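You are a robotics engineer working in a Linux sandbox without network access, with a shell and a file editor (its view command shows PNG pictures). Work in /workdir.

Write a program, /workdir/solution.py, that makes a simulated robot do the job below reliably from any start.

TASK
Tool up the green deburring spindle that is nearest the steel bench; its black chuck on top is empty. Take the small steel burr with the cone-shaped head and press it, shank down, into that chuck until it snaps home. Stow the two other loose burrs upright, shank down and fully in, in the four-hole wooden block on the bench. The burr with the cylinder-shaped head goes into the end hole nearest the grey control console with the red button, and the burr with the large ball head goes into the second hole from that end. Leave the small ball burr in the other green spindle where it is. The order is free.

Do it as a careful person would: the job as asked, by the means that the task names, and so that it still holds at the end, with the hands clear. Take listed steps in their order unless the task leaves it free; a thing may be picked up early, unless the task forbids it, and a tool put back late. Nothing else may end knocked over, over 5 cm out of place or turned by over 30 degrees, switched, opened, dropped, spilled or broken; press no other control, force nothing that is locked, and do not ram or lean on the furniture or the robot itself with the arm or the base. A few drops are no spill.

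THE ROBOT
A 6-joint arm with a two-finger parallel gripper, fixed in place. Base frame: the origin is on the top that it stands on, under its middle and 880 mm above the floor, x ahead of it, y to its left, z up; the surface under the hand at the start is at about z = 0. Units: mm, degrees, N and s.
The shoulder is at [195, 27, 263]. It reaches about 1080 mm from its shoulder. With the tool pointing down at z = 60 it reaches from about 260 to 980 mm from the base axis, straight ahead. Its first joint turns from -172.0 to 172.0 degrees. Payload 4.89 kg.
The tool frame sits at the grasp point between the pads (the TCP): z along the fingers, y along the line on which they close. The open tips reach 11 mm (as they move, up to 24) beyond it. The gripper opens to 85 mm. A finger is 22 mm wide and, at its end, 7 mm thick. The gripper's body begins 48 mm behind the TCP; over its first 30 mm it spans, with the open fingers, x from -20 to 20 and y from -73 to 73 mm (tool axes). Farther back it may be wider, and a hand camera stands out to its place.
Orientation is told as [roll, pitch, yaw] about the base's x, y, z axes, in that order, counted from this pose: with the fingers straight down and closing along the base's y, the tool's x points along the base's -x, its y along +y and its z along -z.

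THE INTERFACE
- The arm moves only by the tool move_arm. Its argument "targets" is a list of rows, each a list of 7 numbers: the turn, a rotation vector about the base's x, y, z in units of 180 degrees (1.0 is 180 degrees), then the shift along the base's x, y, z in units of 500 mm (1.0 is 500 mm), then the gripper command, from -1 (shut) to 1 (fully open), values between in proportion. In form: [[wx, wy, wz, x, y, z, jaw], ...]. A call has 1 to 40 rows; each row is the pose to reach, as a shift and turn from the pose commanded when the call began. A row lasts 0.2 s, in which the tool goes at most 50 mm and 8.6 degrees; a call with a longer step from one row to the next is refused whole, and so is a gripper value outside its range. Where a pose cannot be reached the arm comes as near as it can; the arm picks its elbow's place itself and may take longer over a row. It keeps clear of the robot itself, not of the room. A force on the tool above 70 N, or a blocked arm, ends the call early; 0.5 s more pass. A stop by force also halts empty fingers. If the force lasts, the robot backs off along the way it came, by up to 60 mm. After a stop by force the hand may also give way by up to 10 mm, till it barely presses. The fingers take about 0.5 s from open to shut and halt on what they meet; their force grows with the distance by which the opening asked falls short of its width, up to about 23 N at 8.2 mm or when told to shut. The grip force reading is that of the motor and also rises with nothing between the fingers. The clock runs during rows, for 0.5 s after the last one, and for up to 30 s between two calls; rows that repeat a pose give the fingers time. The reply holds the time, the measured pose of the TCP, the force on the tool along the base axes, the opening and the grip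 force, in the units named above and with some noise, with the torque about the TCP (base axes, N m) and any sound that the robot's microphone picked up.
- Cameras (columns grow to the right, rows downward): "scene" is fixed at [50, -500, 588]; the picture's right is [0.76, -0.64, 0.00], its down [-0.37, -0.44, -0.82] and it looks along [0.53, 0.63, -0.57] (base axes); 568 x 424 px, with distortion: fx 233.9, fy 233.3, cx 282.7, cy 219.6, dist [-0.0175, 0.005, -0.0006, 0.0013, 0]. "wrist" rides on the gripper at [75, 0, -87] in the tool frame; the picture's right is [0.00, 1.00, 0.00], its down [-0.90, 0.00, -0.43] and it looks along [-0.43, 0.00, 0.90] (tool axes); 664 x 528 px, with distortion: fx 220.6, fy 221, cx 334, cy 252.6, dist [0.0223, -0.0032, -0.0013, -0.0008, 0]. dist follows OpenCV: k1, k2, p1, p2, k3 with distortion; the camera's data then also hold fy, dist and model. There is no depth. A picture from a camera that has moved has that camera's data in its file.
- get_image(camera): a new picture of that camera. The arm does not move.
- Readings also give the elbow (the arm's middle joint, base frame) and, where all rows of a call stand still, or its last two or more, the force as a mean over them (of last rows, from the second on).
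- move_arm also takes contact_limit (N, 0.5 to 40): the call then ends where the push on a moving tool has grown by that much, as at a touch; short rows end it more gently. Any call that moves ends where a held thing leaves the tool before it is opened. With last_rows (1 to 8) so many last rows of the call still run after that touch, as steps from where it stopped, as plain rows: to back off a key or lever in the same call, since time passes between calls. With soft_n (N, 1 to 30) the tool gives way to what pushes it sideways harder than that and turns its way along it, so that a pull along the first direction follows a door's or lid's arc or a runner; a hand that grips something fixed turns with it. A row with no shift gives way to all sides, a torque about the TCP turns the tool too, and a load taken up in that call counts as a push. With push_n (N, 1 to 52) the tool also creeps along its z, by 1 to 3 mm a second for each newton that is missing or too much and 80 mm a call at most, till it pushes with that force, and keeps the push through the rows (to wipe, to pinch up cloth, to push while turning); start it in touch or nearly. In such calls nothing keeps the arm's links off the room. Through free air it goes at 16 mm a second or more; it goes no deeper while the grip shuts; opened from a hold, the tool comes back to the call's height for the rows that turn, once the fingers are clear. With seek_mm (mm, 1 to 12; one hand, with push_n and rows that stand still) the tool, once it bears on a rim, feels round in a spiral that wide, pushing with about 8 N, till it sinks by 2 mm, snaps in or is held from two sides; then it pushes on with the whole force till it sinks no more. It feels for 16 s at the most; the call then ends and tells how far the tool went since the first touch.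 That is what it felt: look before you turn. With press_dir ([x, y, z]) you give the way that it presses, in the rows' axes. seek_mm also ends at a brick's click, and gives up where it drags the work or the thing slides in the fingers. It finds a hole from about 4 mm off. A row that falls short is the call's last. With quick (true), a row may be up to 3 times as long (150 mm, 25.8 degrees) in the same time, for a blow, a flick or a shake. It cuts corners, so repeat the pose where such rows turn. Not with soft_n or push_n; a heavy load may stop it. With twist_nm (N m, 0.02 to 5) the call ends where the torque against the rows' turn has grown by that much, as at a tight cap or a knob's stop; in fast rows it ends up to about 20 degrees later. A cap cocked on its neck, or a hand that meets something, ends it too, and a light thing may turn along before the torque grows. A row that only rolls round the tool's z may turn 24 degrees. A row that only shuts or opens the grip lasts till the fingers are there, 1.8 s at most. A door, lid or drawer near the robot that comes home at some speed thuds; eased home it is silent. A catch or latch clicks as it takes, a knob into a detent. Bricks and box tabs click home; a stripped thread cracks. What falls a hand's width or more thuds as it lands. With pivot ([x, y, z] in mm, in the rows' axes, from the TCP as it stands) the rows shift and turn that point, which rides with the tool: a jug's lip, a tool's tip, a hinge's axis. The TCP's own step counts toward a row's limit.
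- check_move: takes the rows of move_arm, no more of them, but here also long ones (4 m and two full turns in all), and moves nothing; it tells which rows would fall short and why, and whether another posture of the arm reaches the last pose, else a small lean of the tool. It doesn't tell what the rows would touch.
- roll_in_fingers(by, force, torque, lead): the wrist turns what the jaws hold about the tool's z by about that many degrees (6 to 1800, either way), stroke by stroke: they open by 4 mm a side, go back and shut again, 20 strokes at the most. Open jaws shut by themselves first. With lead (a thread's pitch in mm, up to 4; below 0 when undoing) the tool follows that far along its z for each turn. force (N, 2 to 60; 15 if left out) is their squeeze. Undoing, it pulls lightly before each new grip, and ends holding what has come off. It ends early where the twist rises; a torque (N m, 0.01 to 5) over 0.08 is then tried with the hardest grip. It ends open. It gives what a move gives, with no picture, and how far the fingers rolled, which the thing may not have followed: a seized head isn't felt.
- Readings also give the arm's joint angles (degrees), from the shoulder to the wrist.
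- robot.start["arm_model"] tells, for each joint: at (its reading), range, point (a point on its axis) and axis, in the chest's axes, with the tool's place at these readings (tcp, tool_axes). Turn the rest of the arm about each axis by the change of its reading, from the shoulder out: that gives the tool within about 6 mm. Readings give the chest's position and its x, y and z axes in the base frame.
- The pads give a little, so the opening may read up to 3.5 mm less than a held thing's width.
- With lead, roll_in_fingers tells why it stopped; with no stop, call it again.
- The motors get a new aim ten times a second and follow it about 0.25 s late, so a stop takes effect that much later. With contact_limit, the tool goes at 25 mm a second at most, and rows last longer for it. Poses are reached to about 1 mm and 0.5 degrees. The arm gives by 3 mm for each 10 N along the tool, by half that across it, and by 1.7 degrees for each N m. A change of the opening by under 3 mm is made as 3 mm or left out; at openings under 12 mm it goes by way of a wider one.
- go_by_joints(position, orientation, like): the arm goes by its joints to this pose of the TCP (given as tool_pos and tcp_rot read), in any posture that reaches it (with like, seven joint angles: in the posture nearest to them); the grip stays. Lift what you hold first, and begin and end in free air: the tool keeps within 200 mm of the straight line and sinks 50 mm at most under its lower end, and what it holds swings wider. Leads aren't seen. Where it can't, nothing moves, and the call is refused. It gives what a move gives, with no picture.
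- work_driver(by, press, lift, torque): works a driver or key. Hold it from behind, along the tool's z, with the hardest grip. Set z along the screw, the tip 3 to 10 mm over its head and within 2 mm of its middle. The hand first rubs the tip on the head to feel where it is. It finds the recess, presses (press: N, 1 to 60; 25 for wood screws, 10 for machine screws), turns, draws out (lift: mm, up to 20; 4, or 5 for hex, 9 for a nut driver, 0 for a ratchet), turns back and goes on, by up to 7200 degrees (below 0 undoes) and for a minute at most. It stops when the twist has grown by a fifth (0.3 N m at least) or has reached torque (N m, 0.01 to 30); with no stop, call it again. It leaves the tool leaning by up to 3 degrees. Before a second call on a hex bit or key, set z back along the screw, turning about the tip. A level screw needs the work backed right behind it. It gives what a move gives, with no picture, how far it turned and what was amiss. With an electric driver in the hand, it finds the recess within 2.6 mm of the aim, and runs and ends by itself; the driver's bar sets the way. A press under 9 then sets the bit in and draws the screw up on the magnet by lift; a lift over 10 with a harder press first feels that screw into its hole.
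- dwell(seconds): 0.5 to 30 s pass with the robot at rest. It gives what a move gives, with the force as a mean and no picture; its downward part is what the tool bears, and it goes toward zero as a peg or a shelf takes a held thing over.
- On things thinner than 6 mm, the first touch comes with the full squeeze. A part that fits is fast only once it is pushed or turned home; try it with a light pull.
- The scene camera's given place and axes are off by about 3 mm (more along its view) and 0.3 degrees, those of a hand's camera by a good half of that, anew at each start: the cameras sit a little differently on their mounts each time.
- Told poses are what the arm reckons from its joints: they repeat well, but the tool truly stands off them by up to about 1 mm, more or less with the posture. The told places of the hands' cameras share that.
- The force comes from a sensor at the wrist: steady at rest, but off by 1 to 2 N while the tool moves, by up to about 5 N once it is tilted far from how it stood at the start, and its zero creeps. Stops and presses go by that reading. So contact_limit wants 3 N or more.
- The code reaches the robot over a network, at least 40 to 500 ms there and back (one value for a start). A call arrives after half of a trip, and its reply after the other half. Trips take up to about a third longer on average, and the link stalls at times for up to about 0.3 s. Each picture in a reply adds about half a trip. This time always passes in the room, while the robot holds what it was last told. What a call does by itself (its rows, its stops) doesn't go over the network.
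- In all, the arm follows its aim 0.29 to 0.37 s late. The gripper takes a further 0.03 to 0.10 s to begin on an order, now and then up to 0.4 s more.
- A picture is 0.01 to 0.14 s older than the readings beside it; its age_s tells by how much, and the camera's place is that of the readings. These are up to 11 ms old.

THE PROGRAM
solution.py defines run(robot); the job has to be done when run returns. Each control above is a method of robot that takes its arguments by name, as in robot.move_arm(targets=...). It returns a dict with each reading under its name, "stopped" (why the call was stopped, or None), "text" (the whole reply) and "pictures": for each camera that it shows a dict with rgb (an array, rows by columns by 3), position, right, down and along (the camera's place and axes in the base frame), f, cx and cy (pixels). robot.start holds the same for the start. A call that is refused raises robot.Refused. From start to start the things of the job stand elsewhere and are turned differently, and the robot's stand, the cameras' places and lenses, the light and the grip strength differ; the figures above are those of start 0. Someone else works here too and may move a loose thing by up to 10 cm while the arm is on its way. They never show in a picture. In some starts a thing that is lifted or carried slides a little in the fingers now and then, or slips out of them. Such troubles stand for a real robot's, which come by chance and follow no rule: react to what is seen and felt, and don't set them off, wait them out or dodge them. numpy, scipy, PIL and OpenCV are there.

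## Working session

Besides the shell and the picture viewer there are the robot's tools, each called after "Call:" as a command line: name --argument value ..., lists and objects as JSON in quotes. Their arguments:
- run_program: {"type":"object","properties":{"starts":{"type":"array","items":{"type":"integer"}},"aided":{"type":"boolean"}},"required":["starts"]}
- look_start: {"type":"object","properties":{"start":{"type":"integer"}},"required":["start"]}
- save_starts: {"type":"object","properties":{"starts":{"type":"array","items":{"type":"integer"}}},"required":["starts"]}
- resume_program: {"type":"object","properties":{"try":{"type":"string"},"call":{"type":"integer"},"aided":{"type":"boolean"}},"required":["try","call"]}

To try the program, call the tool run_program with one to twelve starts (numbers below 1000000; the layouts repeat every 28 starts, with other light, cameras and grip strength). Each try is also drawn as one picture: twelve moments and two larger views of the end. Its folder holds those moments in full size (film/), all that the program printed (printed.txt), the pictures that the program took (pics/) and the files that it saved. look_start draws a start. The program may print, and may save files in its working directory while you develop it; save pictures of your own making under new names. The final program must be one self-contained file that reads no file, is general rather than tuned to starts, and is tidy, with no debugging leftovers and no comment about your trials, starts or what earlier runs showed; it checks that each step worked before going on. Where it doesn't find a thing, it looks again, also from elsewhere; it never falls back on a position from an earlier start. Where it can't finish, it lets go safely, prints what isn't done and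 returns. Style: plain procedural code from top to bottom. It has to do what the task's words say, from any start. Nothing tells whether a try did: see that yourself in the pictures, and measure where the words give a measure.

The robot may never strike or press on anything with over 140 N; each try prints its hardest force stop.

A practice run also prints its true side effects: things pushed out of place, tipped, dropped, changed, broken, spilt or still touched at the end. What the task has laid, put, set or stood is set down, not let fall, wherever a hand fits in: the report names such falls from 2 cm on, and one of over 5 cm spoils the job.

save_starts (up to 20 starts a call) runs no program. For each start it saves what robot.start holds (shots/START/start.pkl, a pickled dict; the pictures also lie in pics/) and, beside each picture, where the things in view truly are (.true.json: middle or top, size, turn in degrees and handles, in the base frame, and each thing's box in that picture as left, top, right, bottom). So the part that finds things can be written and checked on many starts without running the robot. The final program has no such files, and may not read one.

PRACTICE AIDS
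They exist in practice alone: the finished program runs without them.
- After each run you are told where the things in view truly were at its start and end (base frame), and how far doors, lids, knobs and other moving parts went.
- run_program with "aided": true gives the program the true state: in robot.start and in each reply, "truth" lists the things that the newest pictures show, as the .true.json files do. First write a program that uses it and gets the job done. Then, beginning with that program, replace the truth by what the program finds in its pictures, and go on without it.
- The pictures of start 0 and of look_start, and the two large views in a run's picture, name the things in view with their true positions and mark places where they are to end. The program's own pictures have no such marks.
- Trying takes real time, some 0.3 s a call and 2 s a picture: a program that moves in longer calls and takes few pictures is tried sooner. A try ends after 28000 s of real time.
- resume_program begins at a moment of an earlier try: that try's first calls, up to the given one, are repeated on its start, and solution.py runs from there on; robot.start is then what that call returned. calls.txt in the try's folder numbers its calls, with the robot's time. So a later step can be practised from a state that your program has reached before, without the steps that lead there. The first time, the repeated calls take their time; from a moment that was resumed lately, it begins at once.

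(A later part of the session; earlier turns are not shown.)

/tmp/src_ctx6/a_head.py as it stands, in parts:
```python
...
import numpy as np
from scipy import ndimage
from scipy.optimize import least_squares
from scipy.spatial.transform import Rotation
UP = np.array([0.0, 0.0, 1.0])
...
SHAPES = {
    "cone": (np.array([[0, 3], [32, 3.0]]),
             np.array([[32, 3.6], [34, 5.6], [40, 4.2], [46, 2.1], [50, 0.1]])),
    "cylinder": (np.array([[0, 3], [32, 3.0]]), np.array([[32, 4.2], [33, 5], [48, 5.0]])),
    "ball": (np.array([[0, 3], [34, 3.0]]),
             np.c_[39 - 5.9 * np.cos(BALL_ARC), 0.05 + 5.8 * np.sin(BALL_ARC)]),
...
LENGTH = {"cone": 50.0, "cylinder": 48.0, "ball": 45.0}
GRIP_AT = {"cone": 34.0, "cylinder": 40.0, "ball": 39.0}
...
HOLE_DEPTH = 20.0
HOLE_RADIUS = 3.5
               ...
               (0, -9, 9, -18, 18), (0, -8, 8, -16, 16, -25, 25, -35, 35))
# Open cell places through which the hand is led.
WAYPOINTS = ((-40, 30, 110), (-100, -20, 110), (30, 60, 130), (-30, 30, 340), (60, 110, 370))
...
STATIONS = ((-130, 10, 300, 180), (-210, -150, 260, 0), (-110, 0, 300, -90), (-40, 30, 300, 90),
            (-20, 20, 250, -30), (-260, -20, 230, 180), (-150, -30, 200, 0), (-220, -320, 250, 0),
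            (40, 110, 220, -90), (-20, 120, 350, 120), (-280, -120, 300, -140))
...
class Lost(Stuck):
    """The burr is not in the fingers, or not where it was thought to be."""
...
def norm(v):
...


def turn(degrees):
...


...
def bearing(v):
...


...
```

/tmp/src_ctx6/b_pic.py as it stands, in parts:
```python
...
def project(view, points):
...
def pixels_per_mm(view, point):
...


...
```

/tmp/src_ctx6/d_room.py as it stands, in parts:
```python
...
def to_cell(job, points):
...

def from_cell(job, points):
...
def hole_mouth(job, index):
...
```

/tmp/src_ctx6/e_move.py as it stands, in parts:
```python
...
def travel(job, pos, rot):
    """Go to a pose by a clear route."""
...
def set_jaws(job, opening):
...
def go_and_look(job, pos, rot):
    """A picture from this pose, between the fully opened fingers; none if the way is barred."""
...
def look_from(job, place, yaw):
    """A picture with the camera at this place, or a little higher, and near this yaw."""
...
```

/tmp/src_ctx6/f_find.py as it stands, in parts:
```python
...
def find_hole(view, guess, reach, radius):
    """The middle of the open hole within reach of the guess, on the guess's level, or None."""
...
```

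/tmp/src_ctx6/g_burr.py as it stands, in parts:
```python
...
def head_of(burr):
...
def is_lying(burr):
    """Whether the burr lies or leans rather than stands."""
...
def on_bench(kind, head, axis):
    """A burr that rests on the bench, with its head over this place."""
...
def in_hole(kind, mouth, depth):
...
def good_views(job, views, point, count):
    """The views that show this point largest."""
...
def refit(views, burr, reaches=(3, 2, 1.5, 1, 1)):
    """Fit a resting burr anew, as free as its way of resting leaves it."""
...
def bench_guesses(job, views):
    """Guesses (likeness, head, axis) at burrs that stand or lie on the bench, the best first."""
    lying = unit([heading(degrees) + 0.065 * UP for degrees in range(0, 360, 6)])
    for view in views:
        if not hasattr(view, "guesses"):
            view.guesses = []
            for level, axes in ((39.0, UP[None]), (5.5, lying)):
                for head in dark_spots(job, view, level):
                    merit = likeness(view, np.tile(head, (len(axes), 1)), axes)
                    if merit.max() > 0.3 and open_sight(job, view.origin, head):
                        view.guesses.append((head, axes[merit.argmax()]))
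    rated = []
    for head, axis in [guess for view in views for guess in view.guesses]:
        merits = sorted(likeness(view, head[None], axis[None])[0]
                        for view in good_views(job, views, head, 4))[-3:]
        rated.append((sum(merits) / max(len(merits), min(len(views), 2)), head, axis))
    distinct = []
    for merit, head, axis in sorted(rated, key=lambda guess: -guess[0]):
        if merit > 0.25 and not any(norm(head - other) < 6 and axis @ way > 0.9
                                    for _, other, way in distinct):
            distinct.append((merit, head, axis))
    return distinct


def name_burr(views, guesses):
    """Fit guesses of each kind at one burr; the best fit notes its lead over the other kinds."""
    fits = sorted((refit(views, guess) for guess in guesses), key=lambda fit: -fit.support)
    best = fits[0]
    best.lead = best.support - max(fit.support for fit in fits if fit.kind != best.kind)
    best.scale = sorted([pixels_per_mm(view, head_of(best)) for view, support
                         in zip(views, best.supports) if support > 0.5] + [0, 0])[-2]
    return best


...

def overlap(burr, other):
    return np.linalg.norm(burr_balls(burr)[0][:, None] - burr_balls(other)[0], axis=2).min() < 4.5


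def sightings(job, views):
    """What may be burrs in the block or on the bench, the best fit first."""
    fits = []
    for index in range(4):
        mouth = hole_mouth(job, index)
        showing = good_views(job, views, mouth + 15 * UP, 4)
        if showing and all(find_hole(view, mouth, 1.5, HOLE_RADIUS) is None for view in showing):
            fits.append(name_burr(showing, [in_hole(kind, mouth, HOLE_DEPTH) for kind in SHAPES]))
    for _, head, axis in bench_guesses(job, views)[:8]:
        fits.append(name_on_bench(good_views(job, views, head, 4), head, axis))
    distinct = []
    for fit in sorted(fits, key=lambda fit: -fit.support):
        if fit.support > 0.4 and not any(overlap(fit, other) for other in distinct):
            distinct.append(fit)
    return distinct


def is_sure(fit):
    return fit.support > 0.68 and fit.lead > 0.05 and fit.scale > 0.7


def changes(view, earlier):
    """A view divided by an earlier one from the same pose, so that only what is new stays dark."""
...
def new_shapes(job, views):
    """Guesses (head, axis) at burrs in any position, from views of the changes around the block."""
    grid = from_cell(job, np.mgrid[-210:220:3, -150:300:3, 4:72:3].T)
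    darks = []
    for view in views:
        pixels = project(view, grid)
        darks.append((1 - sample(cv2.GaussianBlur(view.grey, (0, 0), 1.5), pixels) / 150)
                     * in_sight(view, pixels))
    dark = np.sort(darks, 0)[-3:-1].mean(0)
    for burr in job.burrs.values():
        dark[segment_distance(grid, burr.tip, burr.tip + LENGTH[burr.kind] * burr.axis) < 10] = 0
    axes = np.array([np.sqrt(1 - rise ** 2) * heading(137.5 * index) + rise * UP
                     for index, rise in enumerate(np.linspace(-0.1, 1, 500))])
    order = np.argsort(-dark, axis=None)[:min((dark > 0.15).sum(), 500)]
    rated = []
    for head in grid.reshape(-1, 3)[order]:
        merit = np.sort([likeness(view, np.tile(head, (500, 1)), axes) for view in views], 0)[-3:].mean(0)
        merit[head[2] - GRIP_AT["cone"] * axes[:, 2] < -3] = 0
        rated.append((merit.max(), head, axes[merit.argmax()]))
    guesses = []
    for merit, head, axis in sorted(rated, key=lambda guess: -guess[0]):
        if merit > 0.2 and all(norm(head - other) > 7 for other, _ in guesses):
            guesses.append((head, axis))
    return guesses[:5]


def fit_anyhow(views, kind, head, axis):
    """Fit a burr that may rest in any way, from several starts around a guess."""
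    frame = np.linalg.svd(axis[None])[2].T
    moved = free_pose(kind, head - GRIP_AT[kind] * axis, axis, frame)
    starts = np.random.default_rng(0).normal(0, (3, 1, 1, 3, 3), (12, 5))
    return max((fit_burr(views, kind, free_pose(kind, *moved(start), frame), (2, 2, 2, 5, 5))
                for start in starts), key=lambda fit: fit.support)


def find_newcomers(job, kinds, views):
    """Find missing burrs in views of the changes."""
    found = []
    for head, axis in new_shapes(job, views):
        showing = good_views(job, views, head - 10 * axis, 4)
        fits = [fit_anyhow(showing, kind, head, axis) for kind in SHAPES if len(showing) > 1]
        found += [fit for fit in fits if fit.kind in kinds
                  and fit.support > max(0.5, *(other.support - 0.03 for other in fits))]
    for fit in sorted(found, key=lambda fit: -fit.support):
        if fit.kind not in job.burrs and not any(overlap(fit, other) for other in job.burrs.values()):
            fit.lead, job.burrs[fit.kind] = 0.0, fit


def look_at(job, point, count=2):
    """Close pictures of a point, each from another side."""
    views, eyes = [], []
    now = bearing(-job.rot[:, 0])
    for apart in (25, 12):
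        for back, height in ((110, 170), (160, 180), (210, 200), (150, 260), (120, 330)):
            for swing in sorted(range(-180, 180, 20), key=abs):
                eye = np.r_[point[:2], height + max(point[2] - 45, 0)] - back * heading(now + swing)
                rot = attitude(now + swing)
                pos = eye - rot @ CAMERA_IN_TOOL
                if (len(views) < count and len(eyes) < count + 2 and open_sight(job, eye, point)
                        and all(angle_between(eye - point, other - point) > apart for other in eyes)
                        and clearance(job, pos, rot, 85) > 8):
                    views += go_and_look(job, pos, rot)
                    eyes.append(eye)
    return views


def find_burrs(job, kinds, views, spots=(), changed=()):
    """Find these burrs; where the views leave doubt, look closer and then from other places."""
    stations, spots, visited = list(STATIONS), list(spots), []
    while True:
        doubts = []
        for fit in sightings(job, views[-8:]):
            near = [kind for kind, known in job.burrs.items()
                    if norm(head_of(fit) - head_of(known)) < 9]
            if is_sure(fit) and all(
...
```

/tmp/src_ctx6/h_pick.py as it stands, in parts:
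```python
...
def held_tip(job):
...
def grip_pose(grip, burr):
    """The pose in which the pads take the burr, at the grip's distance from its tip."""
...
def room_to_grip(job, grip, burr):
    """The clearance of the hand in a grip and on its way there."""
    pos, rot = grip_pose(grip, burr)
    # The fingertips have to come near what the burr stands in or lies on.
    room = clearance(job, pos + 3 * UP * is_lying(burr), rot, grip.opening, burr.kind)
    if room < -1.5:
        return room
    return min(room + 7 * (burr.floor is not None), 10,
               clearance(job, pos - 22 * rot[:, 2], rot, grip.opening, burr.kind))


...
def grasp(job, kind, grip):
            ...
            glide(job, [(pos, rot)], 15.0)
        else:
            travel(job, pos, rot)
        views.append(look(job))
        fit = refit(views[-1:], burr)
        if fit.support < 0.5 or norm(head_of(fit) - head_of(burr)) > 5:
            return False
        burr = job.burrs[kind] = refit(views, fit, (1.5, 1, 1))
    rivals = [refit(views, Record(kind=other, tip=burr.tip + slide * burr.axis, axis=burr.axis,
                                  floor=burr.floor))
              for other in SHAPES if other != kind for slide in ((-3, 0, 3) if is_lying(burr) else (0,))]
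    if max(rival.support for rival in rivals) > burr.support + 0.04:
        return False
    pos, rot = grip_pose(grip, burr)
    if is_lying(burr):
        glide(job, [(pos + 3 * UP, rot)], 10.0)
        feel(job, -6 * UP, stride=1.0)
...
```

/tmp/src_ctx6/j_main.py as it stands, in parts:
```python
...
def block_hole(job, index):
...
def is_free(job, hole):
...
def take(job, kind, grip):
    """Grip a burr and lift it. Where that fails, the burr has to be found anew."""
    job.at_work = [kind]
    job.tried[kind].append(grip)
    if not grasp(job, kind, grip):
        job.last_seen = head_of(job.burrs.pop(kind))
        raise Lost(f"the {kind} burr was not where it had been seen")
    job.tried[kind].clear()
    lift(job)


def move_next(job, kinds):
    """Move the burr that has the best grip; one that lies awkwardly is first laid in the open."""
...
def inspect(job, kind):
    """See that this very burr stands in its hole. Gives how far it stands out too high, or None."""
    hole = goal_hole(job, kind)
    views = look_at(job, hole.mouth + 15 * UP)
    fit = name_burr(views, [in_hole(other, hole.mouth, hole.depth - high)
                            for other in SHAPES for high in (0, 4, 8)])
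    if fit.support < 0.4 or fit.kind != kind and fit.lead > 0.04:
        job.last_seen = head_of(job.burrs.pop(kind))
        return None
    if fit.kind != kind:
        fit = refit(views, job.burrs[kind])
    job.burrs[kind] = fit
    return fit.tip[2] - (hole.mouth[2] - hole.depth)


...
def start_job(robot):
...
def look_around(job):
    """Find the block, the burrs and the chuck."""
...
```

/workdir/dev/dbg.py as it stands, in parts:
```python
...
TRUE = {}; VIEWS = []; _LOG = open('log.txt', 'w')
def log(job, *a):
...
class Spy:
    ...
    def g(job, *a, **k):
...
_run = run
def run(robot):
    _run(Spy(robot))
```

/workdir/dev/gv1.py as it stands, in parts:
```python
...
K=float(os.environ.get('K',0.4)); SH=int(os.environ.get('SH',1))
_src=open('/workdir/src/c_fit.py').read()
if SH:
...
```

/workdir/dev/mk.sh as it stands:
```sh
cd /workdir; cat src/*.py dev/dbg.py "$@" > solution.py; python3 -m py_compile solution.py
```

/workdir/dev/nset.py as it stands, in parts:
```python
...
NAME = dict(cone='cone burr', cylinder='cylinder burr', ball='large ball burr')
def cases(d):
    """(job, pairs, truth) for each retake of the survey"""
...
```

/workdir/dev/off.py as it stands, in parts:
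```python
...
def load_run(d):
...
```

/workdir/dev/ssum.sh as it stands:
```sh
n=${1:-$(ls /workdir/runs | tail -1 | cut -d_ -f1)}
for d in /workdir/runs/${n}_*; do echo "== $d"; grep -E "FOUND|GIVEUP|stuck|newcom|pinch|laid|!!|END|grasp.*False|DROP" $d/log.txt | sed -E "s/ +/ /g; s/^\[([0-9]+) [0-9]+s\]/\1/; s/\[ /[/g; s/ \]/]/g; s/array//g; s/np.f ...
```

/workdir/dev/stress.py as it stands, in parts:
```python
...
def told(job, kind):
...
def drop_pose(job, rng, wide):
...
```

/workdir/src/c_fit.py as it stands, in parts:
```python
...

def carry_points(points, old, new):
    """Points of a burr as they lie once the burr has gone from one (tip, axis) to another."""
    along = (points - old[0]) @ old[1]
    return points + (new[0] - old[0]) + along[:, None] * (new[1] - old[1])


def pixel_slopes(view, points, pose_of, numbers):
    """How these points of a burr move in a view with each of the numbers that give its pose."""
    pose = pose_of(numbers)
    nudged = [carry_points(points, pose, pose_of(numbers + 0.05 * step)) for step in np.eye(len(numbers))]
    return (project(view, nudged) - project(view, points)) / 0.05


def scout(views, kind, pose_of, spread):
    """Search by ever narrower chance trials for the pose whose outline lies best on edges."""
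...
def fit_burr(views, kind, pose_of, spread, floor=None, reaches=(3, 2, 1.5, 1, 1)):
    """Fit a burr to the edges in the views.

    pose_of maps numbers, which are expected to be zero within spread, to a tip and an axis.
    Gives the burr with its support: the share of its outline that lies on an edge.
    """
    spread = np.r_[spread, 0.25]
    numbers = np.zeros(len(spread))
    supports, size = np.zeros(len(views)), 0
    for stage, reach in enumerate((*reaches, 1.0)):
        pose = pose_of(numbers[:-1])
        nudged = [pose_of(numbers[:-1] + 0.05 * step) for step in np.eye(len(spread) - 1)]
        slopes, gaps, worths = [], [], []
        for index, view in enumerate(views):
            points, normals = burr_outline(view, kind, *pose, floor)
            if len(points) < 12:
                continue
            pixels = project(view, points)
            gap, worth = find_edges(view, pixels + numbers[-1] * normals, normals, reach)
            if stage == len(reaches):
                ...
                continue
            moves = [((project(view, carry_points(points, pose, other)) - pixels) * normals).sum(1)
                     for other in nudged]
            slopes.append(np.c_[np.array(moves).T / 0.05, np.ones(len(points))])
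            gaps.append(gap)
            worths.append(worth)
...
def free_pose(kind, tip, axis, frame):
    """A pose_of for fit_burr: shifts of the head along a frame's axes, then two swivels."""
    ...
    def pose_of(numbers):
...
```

```bash
cd /workdir && python3 - <<'E'
p='src/c_fit.py'; s=open(p).read()
s=s.replace('''        pose = pose_of(numbers[:-1])
        nudged = [pose_of(numbers[:-1] + 0.05 * step) for step in np.eye(len(spread) - 1)]
        slopes, gaps, worths = [], [], []
''','''        pose, slopes, gaps, worths = pose_of(numbers[:-1]), [], [], []
''')
s=s.replace('''            moves = [((project(view, carry_points(points, pose, other)) - pixels) * normals).sum(1)
                     for other in nudged]
            slopes.append(np.c_[np.array(moves).T / 0.05, np.ones(len(points))])
''','''            moves = (pixel_slopes(view, points, pose_of, numbers[:-1]) * normals).sum(2)
            slopes.append(np.c_[moves.T, np.ones(len(points))])
''')
s=s.replace('''def carry_points(points, old, new):
    """Points of a burr as they lie once the burr has gone from one (tip, axis) to another."""
    along = (points - old[0]) @ old[1]
    return points + (new[0] - old[0]) + along[:, None] * (new[1] - old[1])


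''','')
s=s.replace('''    pose = pose_of(numbers)
    nudged = [carry_points(points, pose, pose_of(numbers + 0.05 * step)) for step in np.eye(len(numbers))]
    return (project(view, nudged) - project(view, points)) / 0.05
''','''    tip, axis = pose_of(numbers)
    along = ((points - tip) @ axis)[:, None]
    nudged = [points + (new_tip - tip) + along * (new_axis - axis)
              for new_tip, new_axis in map(pose_of, numbers + 0.05 * np.eye(len(numbers)))]
    return (project(view, nudged) - project(view, points)) / 0.05
''')
s=s.rstrip('\n')+'''


def fit_widely(views, burr, spread):
    """Fit a burr whose pose is known only roughly."""
    frame = turn([0, 0, bearing(burr.axis)])
    pose = scout(views, burr.kind, free_pose(burr.kind, burr.tip, burr.axis, frame), spread)
    return fit_burr(views, burr.kind, free_pose(burr.kind, *pose, frame), spread, reaches=(1.5, 1, 1))


'''
open(p,'w').write(s)
E
cat > dev/t15.py <<'E'
exec(open('/workdir/dev/nset.py').read())
import time
for d,idx in (('042_start2',(0,1,17)),('042_start5',(0,1,2,3,5,7,9,10,11,12))):
  job,C=cases('/workdir/runs/'+d); job.burrs={}
  for i in idx:
    if i>=len(C): continue
    c=C[i]; views=[v for v,e in c]; T=views[-1].meta['truth']; ch=[changes(*p) for p in c]
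    t0=time.time(); G=new_shapes(job,ch); print(d,views[0].meta['n'],round(time.time()-t0,1))
    for h,a in G:
        res=[]
        for vs in (ch,views):
            sh=good_views(job,vs,h-10*a,4)
            fs=[fit_widely(sh,Record(kind=k,tip=h-GRIP_AT[k]*a,axis=a),(4,2.5,2.5,6,6)) for k in SHAPES]; g=max(fs,key=lambda f:f.support)
            e=norm(g.tip+LENGTH[g.kind]/2*g.axis-T[NAME[g.kind]]['centre'])
            res.append(f'{g.kind[:3]} {g.support:.2f}/{sorted(x.support for x in fs)[1]:.2f} e{e:.0f}')
        print('   ',to_cell(job,h).round(),res)
E
python3 dev/t15.py
```

```text
042_start2 75 2.6
    [-75.  54.   7.] ['con 0.85/0.64 e1', 'con 0.87/0.71 e1']
    [-60.  33.   4.] ['bal 0.55/0.47 e110', 'bal 0.58/0.49 e110']
    [-69.  51.  13.] ['con 0.46/0.44 e4', 'bal 0.52/0.49 e108']
    [-72.  48.   4.] ['con 0.85/0.68 e1', 'con 0.87/0.71 e1']
    [-57.  27.   7.] ['bal 0.55/0.48 e110', 'bal 0.58/0.49 e110']
042_start2 103 2.7
    [-75.  54.   7.] ['con 0.85/0.62 e1', 'con 0.88/0.70 e1']
    [-69.  51.  13.] ['cyl 0.46/0.45 e111', 'bal 0.48/0.48 e108']
    [-60.  33.   4.] ['bal 0.54/0.48 e110', 'bal 0.56/0.49 e110']
    [-57.  27.   7.] ['bal 0.53/0.47 e110', 'bal 0.56/0.49 e110']
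    [-72.  48.   4.] ['con 0.85/0.63 e1', 'con 0.88/0.70 e1']
042_start2 448 2.5
    [33. 57. 13.] ['con 0.31/0.29 e6', 'con 0.28/0.27 e6']
    [42. 27. 25.] ['con 0.32/0.28 e41', 'con 0.32/0.32 e41']
    [27. 63. 31.] ['cyl 0.32/0.32 e24', 'cyl 0.38/0.35 e22']
    [30. 63. 22.] ['bal 0.31/0.28 e39', 'cyl 0.39/0.34 e22']
    [18. 60. 46.] ['bal 0.29/0.29 e35', 'con 0.28/0.27 e36']
042_start5 71 2.3
    [-90.  42.   7.] ['cyl 0.82/0.72 e1', 'cyl 0.87/0.77 e1']
    [-96.  45.   4.] ['cyl 0.82/0.68 e1', 'cyl 0.87/0.74 e1']
    [-15. -39.  61.] ['bal 0.71/0.67 e2', 'bal 0.75/0.67 e2']
    [-72.  27.   4.] ['bal 0.46/0.44 e109', 'cyl 0.53/0.46 e2']
    [-66.  24.   7.] ['con 0.57/0.47 e81', 'bal 0.65/0.59 e96']
042_start5 86 2.4
    [-90.  42.   7.] ['cyl 0.83/0.70 e1', 'cyl 0.89/0.76 e1']
    [-96.  45.   4.] ['cyl 0.84/0.68 e1', 'cyl 0.89/0.74 e1']
    [-69.  27.   7.] ['bal 0.47/0.46 e79', 'con 0.59/0.54 e81']
    [-63. -42.   4.] ['bal 0.88/0.66 e1', 'bal 0.90/0.66 e1']
    [-30.  78.  13.] ['con 0.88/0.64 e1', 'con 0.88/0.65 e1']
042_start5 115 2.2
    [-90.  42.   7.] ['cyl 0.82/0.72 e1', 'cyl 0.88/0.76 e1']
    [-96.  45.   4.] ['cyl 0.82/0.69 e1', 'cyl 0.88/0.74 e1']
    [75. 21.  4.] ['bal 0.85/0.60 e1', 'bal 0.88/0.61 e1']
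    [-66.  24.   7.] ['con 0.57/0.44 e81', 'bal 0.66/0.59 e138']
    [69. 21. 10.] ['bal 0.85/0.60 e1', 'bal 0.87/0.61 e1']
042_start5 142 2.2
    [ 39. 105.   4.] ['cyl 0.88/0.73 e1', 'cyl 0.89/0.74 e1']
    [75. 21.  4.] ['bal 0.85/0.61 e1', 'bal 0.87/0.62 e1']
    [ 33. 111.   4.] ['cyl 0.88/0.77 e1', 'cyl 0.90/0.79 e1']
    [69. 21. 10.] ['bal 0.85/0.61 e1', 'bal 0.86/0.62 e1']
    [ 18. 126.   7.] ['bal 0.55/0.41 e118', 'bal 0.57/0.46 e118']
042_start5 191 2.3
    [ 39. 105.   4.] ['cyl 0.86/0.71 e2', 'cyl 0.87/0.73 e2']
    [69. 21. 10.] ['bal 0.84/0.59 e1', 'bal 0.86/0.61 e1']
    [ 33. 111.   4.] ['cyl 0.84/0.74 e2', 'cyl 0.85/0.76 e2']
    [78. 24.  4.] ['bal 0.84/0.59 e1', 'bal 0.86/0.62 e1']
    [72. 18.  4.] ['bal 0.84/0.59 e1', 'bal 0.86/0.61 e1']
042_start5 247 2.2
    [ 33. 111.   4.] ['cyl 0.84/0.75 e1', 'cyl 0.87/0.77 e1']
    [ 39. 105.   4.] ['cyl 0.87/0.71 e1', 'cyl 0.88/0.73 e1']
    [-72. -12.   4.] ['bal 0.86/0.71 e1', 'bal 0.88/0.70 e1']
    [-30.  42.   7.] ['con 0.88/0.68 e1', 'con 0.89/0.70 e1']
    [ 18. 126.   7.] ['bal 0.48/0.42 e151', 'bal 0.56/0.47 e151']
042_start5 303 2.3
    [-63.  39.   4.] ['con 0.90/0.67 e1', 'con 0.90/0.68 e1']
    [-63.  45.  10.] ['con 0.90/0.67 e1', 'con 0.90/0.68 e1']
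    [-63.  36.  13.] ['con 0.90/0.67 e1', 'con 0.90/0.68 e1']
    [  6. 105.   4.] ['cyl 0.89/0.71 e1', 'cyl 0.90/0.73 e1']
    [-72. -12.   4.] ['bal 0.91/0.74 e1', 'bal 0.92/0.74 e1']
042_start5 330 2.3
    [ 39. -15.   4.] ['con 0.92/0.72 e1', 'con 0.92/0.73 e1']
    [36. -9. 10.] ['con 0.92/0.71 e1', 'con 0.92/0.73 e1']
    [-72. -12.   4.] ['bal 0.89/0.74 e1', 'bal 0.90/0.73 e1']
    [  6. 105.   4.] ['cyl 0.91/0.69 e0', 'cyl 0.92/0.70 e0']
    [33.  9.  4.] ['bal 0.60/0.56 e96', 'bal 0.60/0.54 e96']
042_start5 360 2.2
    [ 39. -15.   4.] ['con 0.89/0.71 e1', 'con 0.90/0.73 e1']
    [-45.   3.   7.] ['bal 0.77/0.53 e1', 'bal 0.82/0.56 e1']
    [36. -9.  7.] ['con 0.89/0.72 e1', 'con 0.89/0.73 e1']
    [-42.  -3.   4.] ['bal 0.76/0.53 e1', 'bal 0.82/0.56 e1']
    [-27. -21.   7.] ['con 0.46/0.36 e76', 'con 0.51/0.38 e76']
042_start5 399 2.2
    [ 39. -15.   4.] ['con 0.90/0.70 e1', 'con 0.91/0.72 e1']
    [36. -9. 10.] ['con 0.90/0.70 e1', 'con 0.91/0.72 e1']
    [-45.   0.   4.] ['bal 0.76/0.54 e1', 'bal 0.81/0.56 e1']
    [-57.  57.   7.] ['cyl 0.87/0.69 e1', 'cyl 0.89/0.69 e0']
    [-54.  63.  10.] ['cyl 0.87/0.69 e0', 'cyl 0.88/0.70 e0']
```

```bash
cd /workdir && python3 - <<'E'
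p='src/g_burr.py'; s=open(p).read()
a=s.index('def name_burr'); b=s.index('def overlap')
s=s[:a]+'''def name_burr(views, fits):
    """The best of these fits of one burr, with its lead over the other kinds."""
    best = max(fits, key=lambda fit: fit.support)
    best.lead = best.support - max((fit.support for fit in fits if fit.kind != best.kind), default=0)
    best.scale = sorted([pixels_per_mm(view, head_of(best)) for view, support
                         in zip(views, best.supports) if support > 0.5] + [0, 0])[-2]
    return best


def name_in_hole(views, mouth, depths):
    return name_burr(views, [refit(views, in_hole(kind, mouth, depth))
                             for kind in SHAPES for depth in depths])


'''+s[b:]
a=s.index('def sightings'); b=s.index('    distinct = []\n    for fit in sorted(fits')
s=s[:a]+'''def sightings(job, views, hunches):
    """What may be burrs in the block, on the bench or at a hunch, the best fit first."""
    fits = []
    for index in range(4):
        mouth = hole_mouth(job, index)
        showing = good_views(job, views, mouth + 15 * UP, 4)
        if showing and all(find_hole(view, mouth, 1.5, HOLE_RADIUS) is None for view in showing):
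            fits.append(name_in_hole(showing, mouth, [HOLE_DEPTH]))
    guesses = [([on_bench(kind, head, axis) for kind in SHAPES], LYING if axis[2] < 0.5 else STANDING)
               for _, head, axis in bench_guesses(job, views)[:10]]
    guesses += [([Record(kind=kind, tip=head - GRIP_AT[kind] * axis, axis=axis)
                  for kind in SHAPES if kind not in job.burrs], ANYHOW) for head, axis in hunches]
    for burrs, spread in guesses:
        showing = good_views(job, views, burrs[0].tip + 28 * burrs[0].axis, 4)
        fits.append(name_burr(showing, [fit_widely(showing, burr, spread) for burr in burrs]))
'''+s[b:]
s=s.replace('return fit.support > 0.68 and','return fit.support > 0.7 and')
s=s.replace('''    order = np.argsort(-dark, axis=None)[:min((dark > 0.15).sum(), 500)]''','''    order = np.argsort(-dark, axis=None)[:min((dark > 0.15).sum(), 1400):2]''')
s=s.replace('''all(norm(head - other) > 7 for other, _ in guesses):
            guesses.append((head, axis))
    return guesses[:5]''','''all(norm(head - other) > 9 for other, _ in guesses):
            guesses.append((head, axis))
    return guesses[:10]''')
a=s.index('def fit_anyhow'); b=s.index('def look_at')
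s=s[:a]+s[b:]
a=s.index('def find_burrs')
s=s[:a]+'''def is_near(point, places, reach):
    return any(norm(point - place) < reach for place in places)


def find_burrs(job, kinds, views, hunches=(), spots=()):
    """Find these burrs; where the views leave doubt, look closer and then from other places."""
    stations, spots, visited = list(STATIONS), list(spots), []
    while True:
        doubts = []
        for fit in sightings(job, views[-8:], hunches):
            head = head_of(fit)
            near = [kind for kind, known in job.burrs.items() if overlap(fit, known)
                    and norm(head - head_of(known)) < 12]
            # Something new that has been seen from close by need not fit so well.
            is_new = is_near(head, [place for place, _ in hunches], 12)
            likely = (is_new and is_near(head, visited, 30) and fit.support > 0.5
                      and not near and len(job.tried[fit.kind]) < 2)
            if (likely or is_sure(fit)) and all(
                    kind in kinds and (kind not in job.burrs or fit.lead > job.burrs[kind].lead)
                    for kind in near + [fit.kind]):
                for kind in near:
                    del job.burrs[kind]
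                job.burrs[fit.kind] = fit
            elif not near and fit.support > (0.4 if is_new else 0.66 if stations else 0.55):
                doubts.append(head)
        spots = [spot for spot in doubts + spots if not is_near(spot, visited, 15)]
        if all(kind in job.burrs for kind in kinds):
            return
        if spots and len(visited) < 10:
            visited.append(spots[0])
            views = views + look_at(job, spots[0], 3)
        elif stations:
            *place, yaw = stations.pop(0)
            views = views + look_from(job, from_cell(job, place), bearing(job.frame[:, 0]) + yaw)
        else:
            return


def find_again(job, kinds):
    """Find burrs that have gone astray, with the help of the first pictures of the block."""
    pairs = [(view, earlier) for earlier in job.survey
             for view in go_and_look(job, earlier.pos, earlier.rot)]
    hunches = new_shapes(job, [changes(*pair) for pair in pairs]) if len(pairs) > 2 else []
    find_burrs(job, kinds, [view for view, _ in pairs], hunches,
               [job.last_seen * [1, 1, 0] + 30 * UP])


'''
open(p,'w').write(s)
p='src/a_head.py'; s=open(p).read()
s=s.replace('from scipy import ndimage\n','')
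s=s.replace('''# Open cell places''','''# How far a burr may be from a guess at it: three shifts and two swivels.
LYING, STANDING, ANYHOW = (4, 2, 0.3, 4, 0.3), (2, 2, 0.3, 0.2, 0.2), (4, 2.5, 2.5, 6, 6)
# Open cell places''')
open(p,'w').write(s)
p='src/j_main.py'; s=open(p).read()
s=s.replace('''    fit = name_burr(views, [in_hole(other, hole.mouth, hole.depth - high)
                            for other in SHAPES for high in (0, 4, 8)])
''','''    fit = name_in_hole(views, hole.mouth, hole.depth - np.array([0, 4, 8]))
''')
s=s.replace('''        job.last_seen = head_of(job.burrs.pop(kind))
        raise Lost(f"the {kind} burr was not where it had been seen")''','''        job.last_seen = head_of(job.burrs.pop(kind))
        raise Lost(f"the {kind} burr was not where it had been seen")''')
open(p,'w').write(s)
p='src/h_pick.py'; s=open(p).read()
a=s.index('    rivals = [refit'); b=s.index('    pos, rot = grip_pose(grip, burr)\n    if is_lying(burr):\n        glide')
s=s[:a]+'''    rival = name_burr(views, [burr] + [
        refit(views, Record(kind=other, tip=burr.tip + slide * burr.axis, axis=burr.axis, floor=burr.floor))
        for other in SHAPES.keys() - job.done - {kind} for slide in ((-3, 0, 3) if is_lying(burr) else (0,))])
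    if rival.support > burr.support + 0.04:
        job.burrs[rival.kind] = rival
        return False
'''+s[b:]
open(p,'w').write(s)
E
cat dev/gset.py | head -40; cat dev/gtest2.py
```

```text
# test set of held-burr views with reference poses
exec(open('/workdir/dev/off.py').read())
import sys
exec(open('/workdir/dev/gv1.py').read())
NAME = dict(cone='cone burr', cylinder='cylinder burr', ball='large ball burr')
out=[]
for d in sorted(glob.glob('/workdir/runs/*/views.pkl')):
    d=os.path.dirname(d)
    if int(os.path.basename(d)[:3])<27 or '035' in d or '032' in d: continue
    job,V=load_run(d); last={}
    for v in V:
        if not 6<v.width<13: continue
        for kind,name in NAME.items():
            t=v.meta['truth'].get(name)
            if not t: continue
            c=(np.array(t['centre'])-v.pos)@v.rot
            if abs(c[1])>8 or abs(c[0])>30 or not 15<c[2]<55: continue
            tilt=t['tilt']; fits=[]
            for az in (bearing(v.rot[:,0])+np.arange(0,360,20) if tilt>1 else (0,)):
                ax=turn(tilt*heading(az))@UP
                def pose_of(n,ax=ax):
                    a=unit(ax+np.radians(n[3])*v.rot[:,0]+np.radians(n[4])*v.rot[:,1]); return np.array(t['centre'])+n[:3]-LENGTH[kind]/2*a,a
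                floor=None
                for top in (28,281.6):
                    if top-22<t['centre'][2]-LENGTH[kind]/2<top: floor=top+1
                f=fit_burr([v],kind,pose_of,(.7,.7,.7,1,1),floor=floor); fits.append(f)
                if '034_start0' in d and kind=='cylinder' and v.meta['n']<300: f.support-=abs(f.axis@v.rot[:,1])*3
            f=max(fits,key=lambda f:f.support); h=in_tool(f,v.pos,v.rot)
            out.append(Record(tag=f"{os.path.basename(d)}:{v.meta['n']}",view=v,ref=h,floor=f.floor,support=f.support,tilt=tilt))
pickle.dump(out,open('/tmp/gset.pkl','wb'))
import collections
print(len(out),collections.Counter((r.ref.kind,r.floor is None) for r in out))
for r in out:
    if r.floor is None and r.support<.6 and abs(slant_of(r.ref))<35: print(r.tag,r.ref.kind[:3],head_of(r.ref).round(0),round(slant_of(r.ref)),round(np.degrees(r.ref.axis[1])),f'{r.support:.2f}',end=' | ')
exec(open('/workdir/dev/off.py').read())
import sys, time, multiprocessing as mp
if len(sys.argv)>2: exec(open(sys.argv[2]).read())
S=[r for r in pickle.load(open('/tmp/gset.pkl','rb')) if r.floor is None and abs(slant_of(r.ref))<35 and not r.tag.startswith('034_start6:3') or r.tag.startswith('034_start6:3') and r.floor is None and int(r.tag[-3:])>340]
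mode=sys.argv[1]
def one(i):
    r=S[i]; v=r.view; rng=np.random.default_rng(i); h=r.ref; head=head_of(h)*[1,0,1]
    if mode=='small': sw,sy,sh=rng.normal(0,3),rng.normal(0,3),rng.normal(0,.7,3)*[1,0,1]
    else:
        sw,sy=rng.uniform(-25,25),-np.degrees(h.axis[1])*rng.uniform(0,1); a=rng.uniform(-1,1); sh=-rng.uniform(0,9)*np.array([np.sin(a),0,np.cos(a)])
    ax=unit(turn([0,sw,0])@h.axis+[0,np.radians(sy),0])
    job=Record(pos=v.pos,rot=v.rot,width=v.width,held=Record(kind=h.kind,axis=ax,tip=head+sh-GRIP_AT[h.kind]*ax))
    import copy
    mates=[q for q in S[max(i-3,0):i+4] if q is not r and q.tag.split(':')[0]==r.tag.split(':')[0] and q.ref.kind==h.kind and abs(int(q.tag.split(':')[1])-int(r.tag.split(':')[1]))<9]
    mates=sorted(mates,key=lambda q:abs(int(q.tag.split(':')[1])-int(r.tag.split(':')[1])))[:int(os.environ.get('N',2))]
    ok=gauge(job,[copy.copy(q.view) for q in mates]+[v])
    g=job.held; sight=unit(h.tip-CAMERA_IN_TOOL); d=g.tip-h.tip
    return r.tag,h.kind,ok,slant_of(g)-slant_of(h),np.degrees(g.axis[1]-h.axis[1]),norm(d-(d@sight)*sight),d@sight,r.support
t0=time.time()
with mp.Pool(2) as p: R=p.map(one,range(len(S)))
for kind in SHAPES:
    Q=[r for r in R if r[1]==kind]; ok=[r for r in Q if r[2]]
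    e=np.array([r[3:7] for r in ok])
    print(kind,len(Q),'failed',len(Q)-len(ok),'median',np.median(abs(e),0),'slant>5:',(abs(e[:,0])>5).sum(),'sway>5:',(abs(e[:,1])>5).sum(),'tip>1.5:',(e[:,2]>1.5).sum())
print(' | '.join(f"{r[0][1:3]}.{r[0][9:]} {r[1][:2]} {'' if r[2] else 'X'} {r[3]:.0f} {r[4]:.0f} {r[5]:.1f} {r[6]:.0f}" for r in R if not r[2] or abs(r[3])>5 or abs(r[4])>5 or r[5]>1.5))
print(f'{(time.time()-t0)*2/len(S):.1f} s each')
```

```bash
cd /workdir && sed -i 's/        job.burrs\[rival.kind\] = rival/        job.burrs.setdefault(rival.kind, rival)/' src/h_pick.py && cat > dev/t16.py <<'E'
exec(open('/workdir/dev/nset.py').read())
import time, multiprocessing as mp
def one(d):
    job,V=load_run(d); job.burrs={}
    S=[v for v in V if v.origin[2]<300][:8]; T={}
    for v in V[:25]:
        for k,t in v.meta['truth'].items(): T.setdefault(k,t)
    t0=time.time(); out=[]
    for f in sightings(job,S,()):
        t=T.get(NAME[f.kind]); e=norm(f.tip+LENGTH[f.kind]/2*f.axis-t['centre']) if t else 99
        out.append(f'{f.kind[:3]}{"*" if is_sure(f) else ""} {f.support:.2f} {f.lead:.2f}'+('' if e<3 else f' FALSE{to_cell(job,head_of(f)).round()[:2]}') ) if e<3 or f.support>.52 else 0
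    return os.path.basename(d),out,round(time.time()-t0,1)
ds=[d for d in sorted(glob.glob('/workdir/runs/03[4-9]*')) if os.path.exists(d+'/job.pkl') and os.path.exists(d+'/views.pkl')]
with mp.Pool(2) as p:
    for r in p.imap(one,ds): print(*r)
E
python3 dev/t16.py
```

```text
034_start0 ['cyl* 0.84 0.12', 'con* 0.83 0.48', 'bal* 0.78 0.16'] 1.7
034_start3 ['cyl* 0.86 0.14', 'con* 0.85 0.54', 'bal* 0.78 0.23'] 1.6
034_start4 ['bal* 0.83 0.16', 'con* 0.82 0.43', 'cyl* 0.73 0.15'] 1.7
034_start6 ['bal* 0.92 0.27', 'cyl* 0.86 0.15', 'con* 0.80 0.46'] 1.5
036_start0 ['cyl* 0.82 0.09', 'bal* 0.82 0.26', 'con* 0.75 0.23'] 1.7
036_start16 ['bal* 0.94 0.27', 'cyl* 0.85 0.12', 'con* 0.83 0.51'] 1.7
036_start21 ['con* 0.86 0.52', 'cyl* 0.81 0.14', 'bal 0.69 0.13'] 1.7
036_start23 ['bal* 0.89 0.25', 'con* 0.82 0.45', 'cyl* 0.82 0.12'] 1.7
036_start27 ['bal 0.89 0.19', 'cyl* 0.88 0.13', 'con* 0.79 0.45', 'bal 0.53 0.04 FALSE[-18. -36.]'] 1.7
036_start6 ['bal* 0.90 0.15', 'con* 0.81 0.48', 'cyl* 0.81 0.12'] 1.6
038_start1 ['cyl* 0.87 0.14', 'bal* 0.79 0.16', 'con* 0.76 0.44'] 1.5
038_start11 ['cyl* 0.90 0.16', 'con* 0.85 0.51', 'bal* 0.77 0.25'] 1.8
038_start15 ['bal* 0.88 0.29', 'cyl* 0.87 0.14'] 1.6
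038_start26 ['cyl* 0.84 0.12', 'bal* 0.83 0.23', 'con* 0.74 0.15'] 1.8
038_start7 ['bal* 0.92 0.28', 'cyl* 0.88 0.14', 'con* 0.85 0.45'] 1.5
038_start9 ['cyl* 0.81 0.09', 'bal* 0.81 0.23', 'con* 0.73 0.24'] 1.7
039_start2 ['bal* 0.91 0.30', 'cyl* 0.87 0.16', 'con* 0.82 0.47'] 1.7
039_start5 ['bal* 0.88 0.18', 'cyl* 0.88 0.13', 'con* 0.80 0.46'] 1.6
```

```bash
cd /workdir && sed -i 's/fit.support > 0.7 and fit.lead/fit.support > 0.68 and fit.lead/' src/g_burr.py && python3 - <<'E'
p='dev/dbg.py'; s=open(p).read()
import re
s='\n'.join(l for l in s.split('\n') if 'find_newcomers' not in l)
open(p,'w').write(s)
p='dev/stress.py'; s=open(p).read()
a=s.index('def run(robot)')
s=s[:a]+'''def seek(job, kinds):
    for k in kinds: TRUE.pop(NAME[k], None)
    n = job.robot.n; find_again(job, kinds)
    for kind in kinds:
        b = job.burrs.get(kind); t = TRUE.get(NAME[kind])
        e = b and t and round(norm(b.tip + LENGTH[kind] / 2 * b.axis - t['centre']))
        log(job, 'FOUND', kind, b and (round(b.support, 2), 'err', e, 'az', round(bearing(b.axis @ job.frame))), 'true', told(job, kind), 'calls', job.robot.n - n)
def run(robot):
    robot = Spy(robot); job = start_job(robot); look_around(job)
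    rng = np.random.default_rng(int(abs(job.origin[0] * 100)) % 9973 + SEED)
    alive = ['ball', 'cylinder', 'cone']; drops = 0
    while alive and drops < DROPS:
        kind = alive[0]; job.patience[kind] = 8; got = False
        for step in range(8):
            if job.patience[kind] <= 0: break
            try:
                if kind not in job.burrs:
                    seek(job, [k for k in alive if k not in job.burrs])
                    if kind not in job.burrs: break
                job.chuck, keep = block_hole(job, 3), job.chuck
                job.chuck = block_hole(job, 2) if not is_free(job, job.chuck) else job.chuck
                try: move_next(job, [kind])
                finally: job.chuck = keep
            except Got: got = True; break
            except Stuck as e:
                log(job, 'stuck', e); job.patience[kind] -= 1 if isinstance(e, Lost) else 4
                if job.held: got = True; break
        if not got:
            log(job, 'GIVEUP', kind, told(job, kind)); alive.pop(0); continue
        try:
            travel(job, *drop_pose(job, rng, 45))
            job.last_seen = held_tip(job) * [1, 1, 0]; job.held = None
            set_jaws(job, 24)
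        except Lost: log(job, 'DROP (slip)')
        seek(job, [kind])
        if kind not in job.burrs: alive.pop(0); continue
        drops += 1; alive.append(alive.pop(0))
    log(job, 'END', drops)
DROPS = 12; SEED = 0
'''
open(p,'w').write(s)
E
sh dev/mk.sh dev/stress.py
```

```text
(no output)
```

Call:
run_program --starts '[2,8,13]' --aided true

```text
start 2: the program ran to its end; ended at 2183 s after 742 calls; force stops 1, the hardest at 70 N; side effects: burr cone tipped; picture: runs/043_start2/film.png
truly, at the start (base frame, mm): near spindle chuck middle [428.0, -44.0, 273.0], turned to 0.0 degrees (shut 0.0, open 360.0); cylinder burr middle [189.0, -300.0, 4.0], turned -90.0 degrees; fourth burr hole top [270.0, -369.0, 8.0], turned -90.0 degrees; large ball burr middle [114.0, -300.0, 23.0], turned -176.0 degrees; third burr hole top [270.0, -333.0, 8.0], turned -90.0 degrees; near spindle nose middle [428.0, -44.0, 204.0], turned to 0.0 degrees (shut -4.0, open 4.0)
truly, at the end (base frame, mm): near spindle chuck middle [428.0, -44.0, 273.0], turned to 0.0 degrees (shut 0.0, open 360.0); cylinder burr middle [226.0, -250.0, 4.0], turned 104.0 degrees; fourth burr hole top [270.0, -369.0, 8.0], turned -90.0 degrees; large ball burr middle [240.0, -323.0, 5.0], turned -157.0 degrees; third burr hole top [270.0, -333.0, 8.0], turned -90.0 degrees; cone burr middle [276.0, -259.0, 33.0], turned -1.0 degrees; near spindle switch middle [219.0, -465.0, 110.0], turned to 0.0 degrees (shut 0.0, open 80.0); far spindle switch middle [219.0, -540.0, 110.0], turned to 0.0 degrees (shut 0.0, open 80.0); near brush switch middle [219.0, -615.0, 110.0], turned to 0.0 degrees (shut 0.0, open 80.0); near spindle nose middle [428.0, -44.0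, 204.0], turned to 0.0 degrees (shut -4.0, open 4.0); far brush switch middle [219.0, -690.0, 110.0], turned to 0.0 degrees (shut 0.0, open 80.0); green parts tray middle [40.0, -625.0, 20.0], turned -91.0 degrees; far spindle air hose middle [573.0, -104.0, -93.0]; float air hose middle [575.0, -101.0, -102.0]
truly, parts that move: near spindle chuck turns from 0 (shut) to 360 (open) degrees: 0 at the start, 0 to 0 on the way, 0 at the end; near spindle nose turns from -4 (shut) to 4 (open) degrees: 0 at the start, 0 to 0 on the way, 0 at the end; near spindle switch turns from 0 (shut) to 80 (open) degrees: 0 at the start, 0 to 0 on the way, 0 at the end; far spindle switch turns from 0 (shut) to 80 (open) degrees: 0 at the start, 0 to 0 on the way, 0 at the end; near brush switch turns from 0 (shut) to 80 (open) degrees: 0 at the start, 0 to 0 on the way, 0 at the end; console emergency stop button slides from 0 (shut) to 6 (open) mm: 0 at the start, 0 to 0 on the way, 0 at the end; far brush switch turns from 0 (shut) to 80 (open) degrees: 0 at the start, 0 to 0 on the way, 0 at the end; far spindle chuck turns from 0 (shut) to 360 (open) degrees: 0 at the start, 0 to 0 on the way, 0 at the end

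start 8: the program ran to its end; ended at 1157 s after 418 calls; force stops 0; side effects: burr cone tipped; picture: runs/043_start8/film.png
truly, at the start (base frame, mm): near spindle chuck middle [334.0, 271.0, 273.0], turned to 0.0 degrees (shut 0.0, open 360.0); cylinder burr middle [346.0, -78.0, 4.0], turned -45.0 degrees; fourth burr hole top [452.0, -70.0, 8.0], turned -45.0 degrees; large ball burr middle [200.0, -283.0, 23.0], turned 139.0 degrees; third burr hole top [426.0, -44.0, 8.0], turned -45.0 degrees; near spindle switch middle [484.0, -174.0, 110.0], turned to 0.0 degrees (shut 0.0, open 80.0); far spindle switch middle [537.0, -227.0, 110.0], turned to 0.0 degrees (shut 0.0, open 80.0); console emergency stop button middle [743.0, -318.0, 250.0], slid to 0.0 (shut 0.0, open 6.0); near brush switch middle [590.0, -280.0, 110.0], turned to 0.0 degrees (shut 0.0, open 80.0)
truly, at the end (base frame, mm): cylinder burr middle [396.0, -73.0, 4.0], turned 71.0 degrees; fourth burr hole top [452.0, -70.0, 8.0], turned -45.0 degrees; large ball burr middle [335.0, -96.0, 5.0], turned -68.0 degrees; third burr hole top [426.0, -44.0, 8.0], turned -45.0 degrees; cone burr middle [404.0, -48.0, 31.0], turned 163.0 degrees; near spindle switch middle [484.0, -174.0, 110.0], turned to 0.0 degrees (shut 0.0, open 80.0); far spindle switch middle [537.0, -227.0, 110.0], turned to 0.0 degrees (shut 0.0, open 80.0); near brush switch middle [590.0, -280.0, 110.0], turned to 0.0 degrees (shut 0.0, open 80.0); far brush switch middle [643.0, -333.0, 110.0], turned to 0.0 degrees (shut 0.0, open 80.0); green parts tray middle [470.0, -413.0, 20.0], turned -46.0 degrees; far spindle air hose middle [479.0, 332.0, -93.0]
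truly, parts that move: near spindle chuck turns from 0 (shut) to 360 (open) degrees: 0 at the start, 0 to 0 on the way, 0 at the end; near spindle switch turns from 0 (shut) to 80 (open) degrees: 0 at the start, 0 to 0 on the way, 0 at the end; far spindle switch turns from 0 (shut) to 80 (open) degrees: 0 at the start, 0 to 0 on the way, 0 at the end; console emergency stop button slides from 0 (shut) to 6 (open) mm: 0 at the start, 0 to 0 on the way, 0 at the end; near brush switch turns from 0 (shut) to 80 (open) degrees: 0 at the start, 0 to 0 on the way, 0 at the end; near spindle nose turns from -4 (shut) to 4 (open) degrees: 0 at the start, 0 to 0 on the way, 0 at the end; far brush switch turns from 0 (shut) to 80 (open) degrees: 0 at the start, 0 to 0 on the way, 0 at the end; reset button slides from 0 (shut) to 4 (open) mm: -0 at the start, -0 to -0 on the way, -0 at the end

start 13: the program ran to its end; ended at 1365 s after 453 calls; force stops 0; side effects: burr cone tipped; picture: runs/043_start13/film.png
truly, at the start (base frame, mm): near spindle chuck middle [428.0, -44.0, 273.0], turned to 0.0 degrees (shut 0.0, open 360.0); cylinder burr middle [189.0, -300.0, 4.0], turned -90.0 degrees; fourth burr hole top [270.0, -369.0, 8.0], turned -90.0 degrees; large ball burr middle [172.0, -371.0, 23.0], turned -172.0 degrees; third burr hole top [270.0, -333.0, 8.0], turned -90.0 degrees; console emergency stop button middle [300.0, -750.0, 250.0], slid to 0.0 (shut 0.0, open 6.0); near spindle switch middle [219.0, -465.0, 110.0], turned to 0.0 degrees (shut 0.0, open 80.0); far spindle switch middle [219.0, -540.0, 110.0], turned to 0.0 degrees (shut 0.0, open 80.0); near brush switch middle [219.0, -615.0, 110.0], turned to 0.0 degrees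 (shut 0.0, open 80.0); far brush switch middle [219.0, -690.0, 110.0], turned to 0.0 degrees (shut 0.0, open 80.0)
truly, at the end (base frame, mm): near spindle chuck middle [428.0, -44.0, 273.0], turned to 0.0 degrees (shut 0.0, open 360.0); cylinder burr middle [272.0, -323.0, 32.0], turned 74.0 degrees; fourth burr hole top [270.0, -369.0, 8.0], turned -90.0 degrees; large ball burr middle [280.0, -256.0, 32.0], turned -93.0 degrees; third burr hole top [270.0, -333.0, 8.0], turned -90.0 degrees; cone burr middle [235.0, -349.0, 5.0], turned -27.0 degrees; near spindle switch middle [219.0, -465.0, 110.0], turned to 0.0 degrees (shut 0.0, open 80.0); near spindle nose middle [428.0, -44.0, 204.0], turned to 0.0 degrees (shut -4.0, open 4.0); far spindle switch middle [219.0, -540.0, 110.0], turned to 0.0 degrees (shut 0.0, open 80.0); far spindle air hose middle [573.0, -104.0, -93.0]; float air hose middle [575.0, -101.0, -102.0]; near brush switch middle [219.0, -615.0, 110.0], turned to 0.0 degrees (shut 0.0, open 80.0); far brush switch middle [219.0, -690.0, 110.0], turned to 0.0 degrees (shut 0.0, open 80.0)
truly, parts that move: near spindle chuck turns from 0 (shut) to 360 (open) degrees: 0 at the start, 0 to 0 on the way, 0 at the end; console emergency stop button slides from 0 (shut) to 6 (open) mm: 0 at the start, 0 to 0 on the way, 0 at the end; near spindle switch turns from 0 (shut) to 80 (open) degrees: 0 at the start, 0 to 0 on the way, 0 at the end; far spindle switch turns from 0 (shut) to 80 (open) degrees: 0 at the start, 0 to 0 on the way, 0 at the end; near brush switch turns from 0 (shut) to 80 (open) degrees: 0 at the start, 0 to 0 on the way, 0 at the end; far brush switch turns from 0 (shut) to 80 (open) degrees: 0 at the start, 0 to 0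 on the way, 0 at the end; near spindle nose turns from -4 (shut) to 4 (open) degrees: 0 at the start, 0 to 0 on the way, 0 at the end; far spindle nose turns from -4 (shut) to 4 (open) degrees: 0 at the start, 0 to 0 on the way, 0 at the end
```

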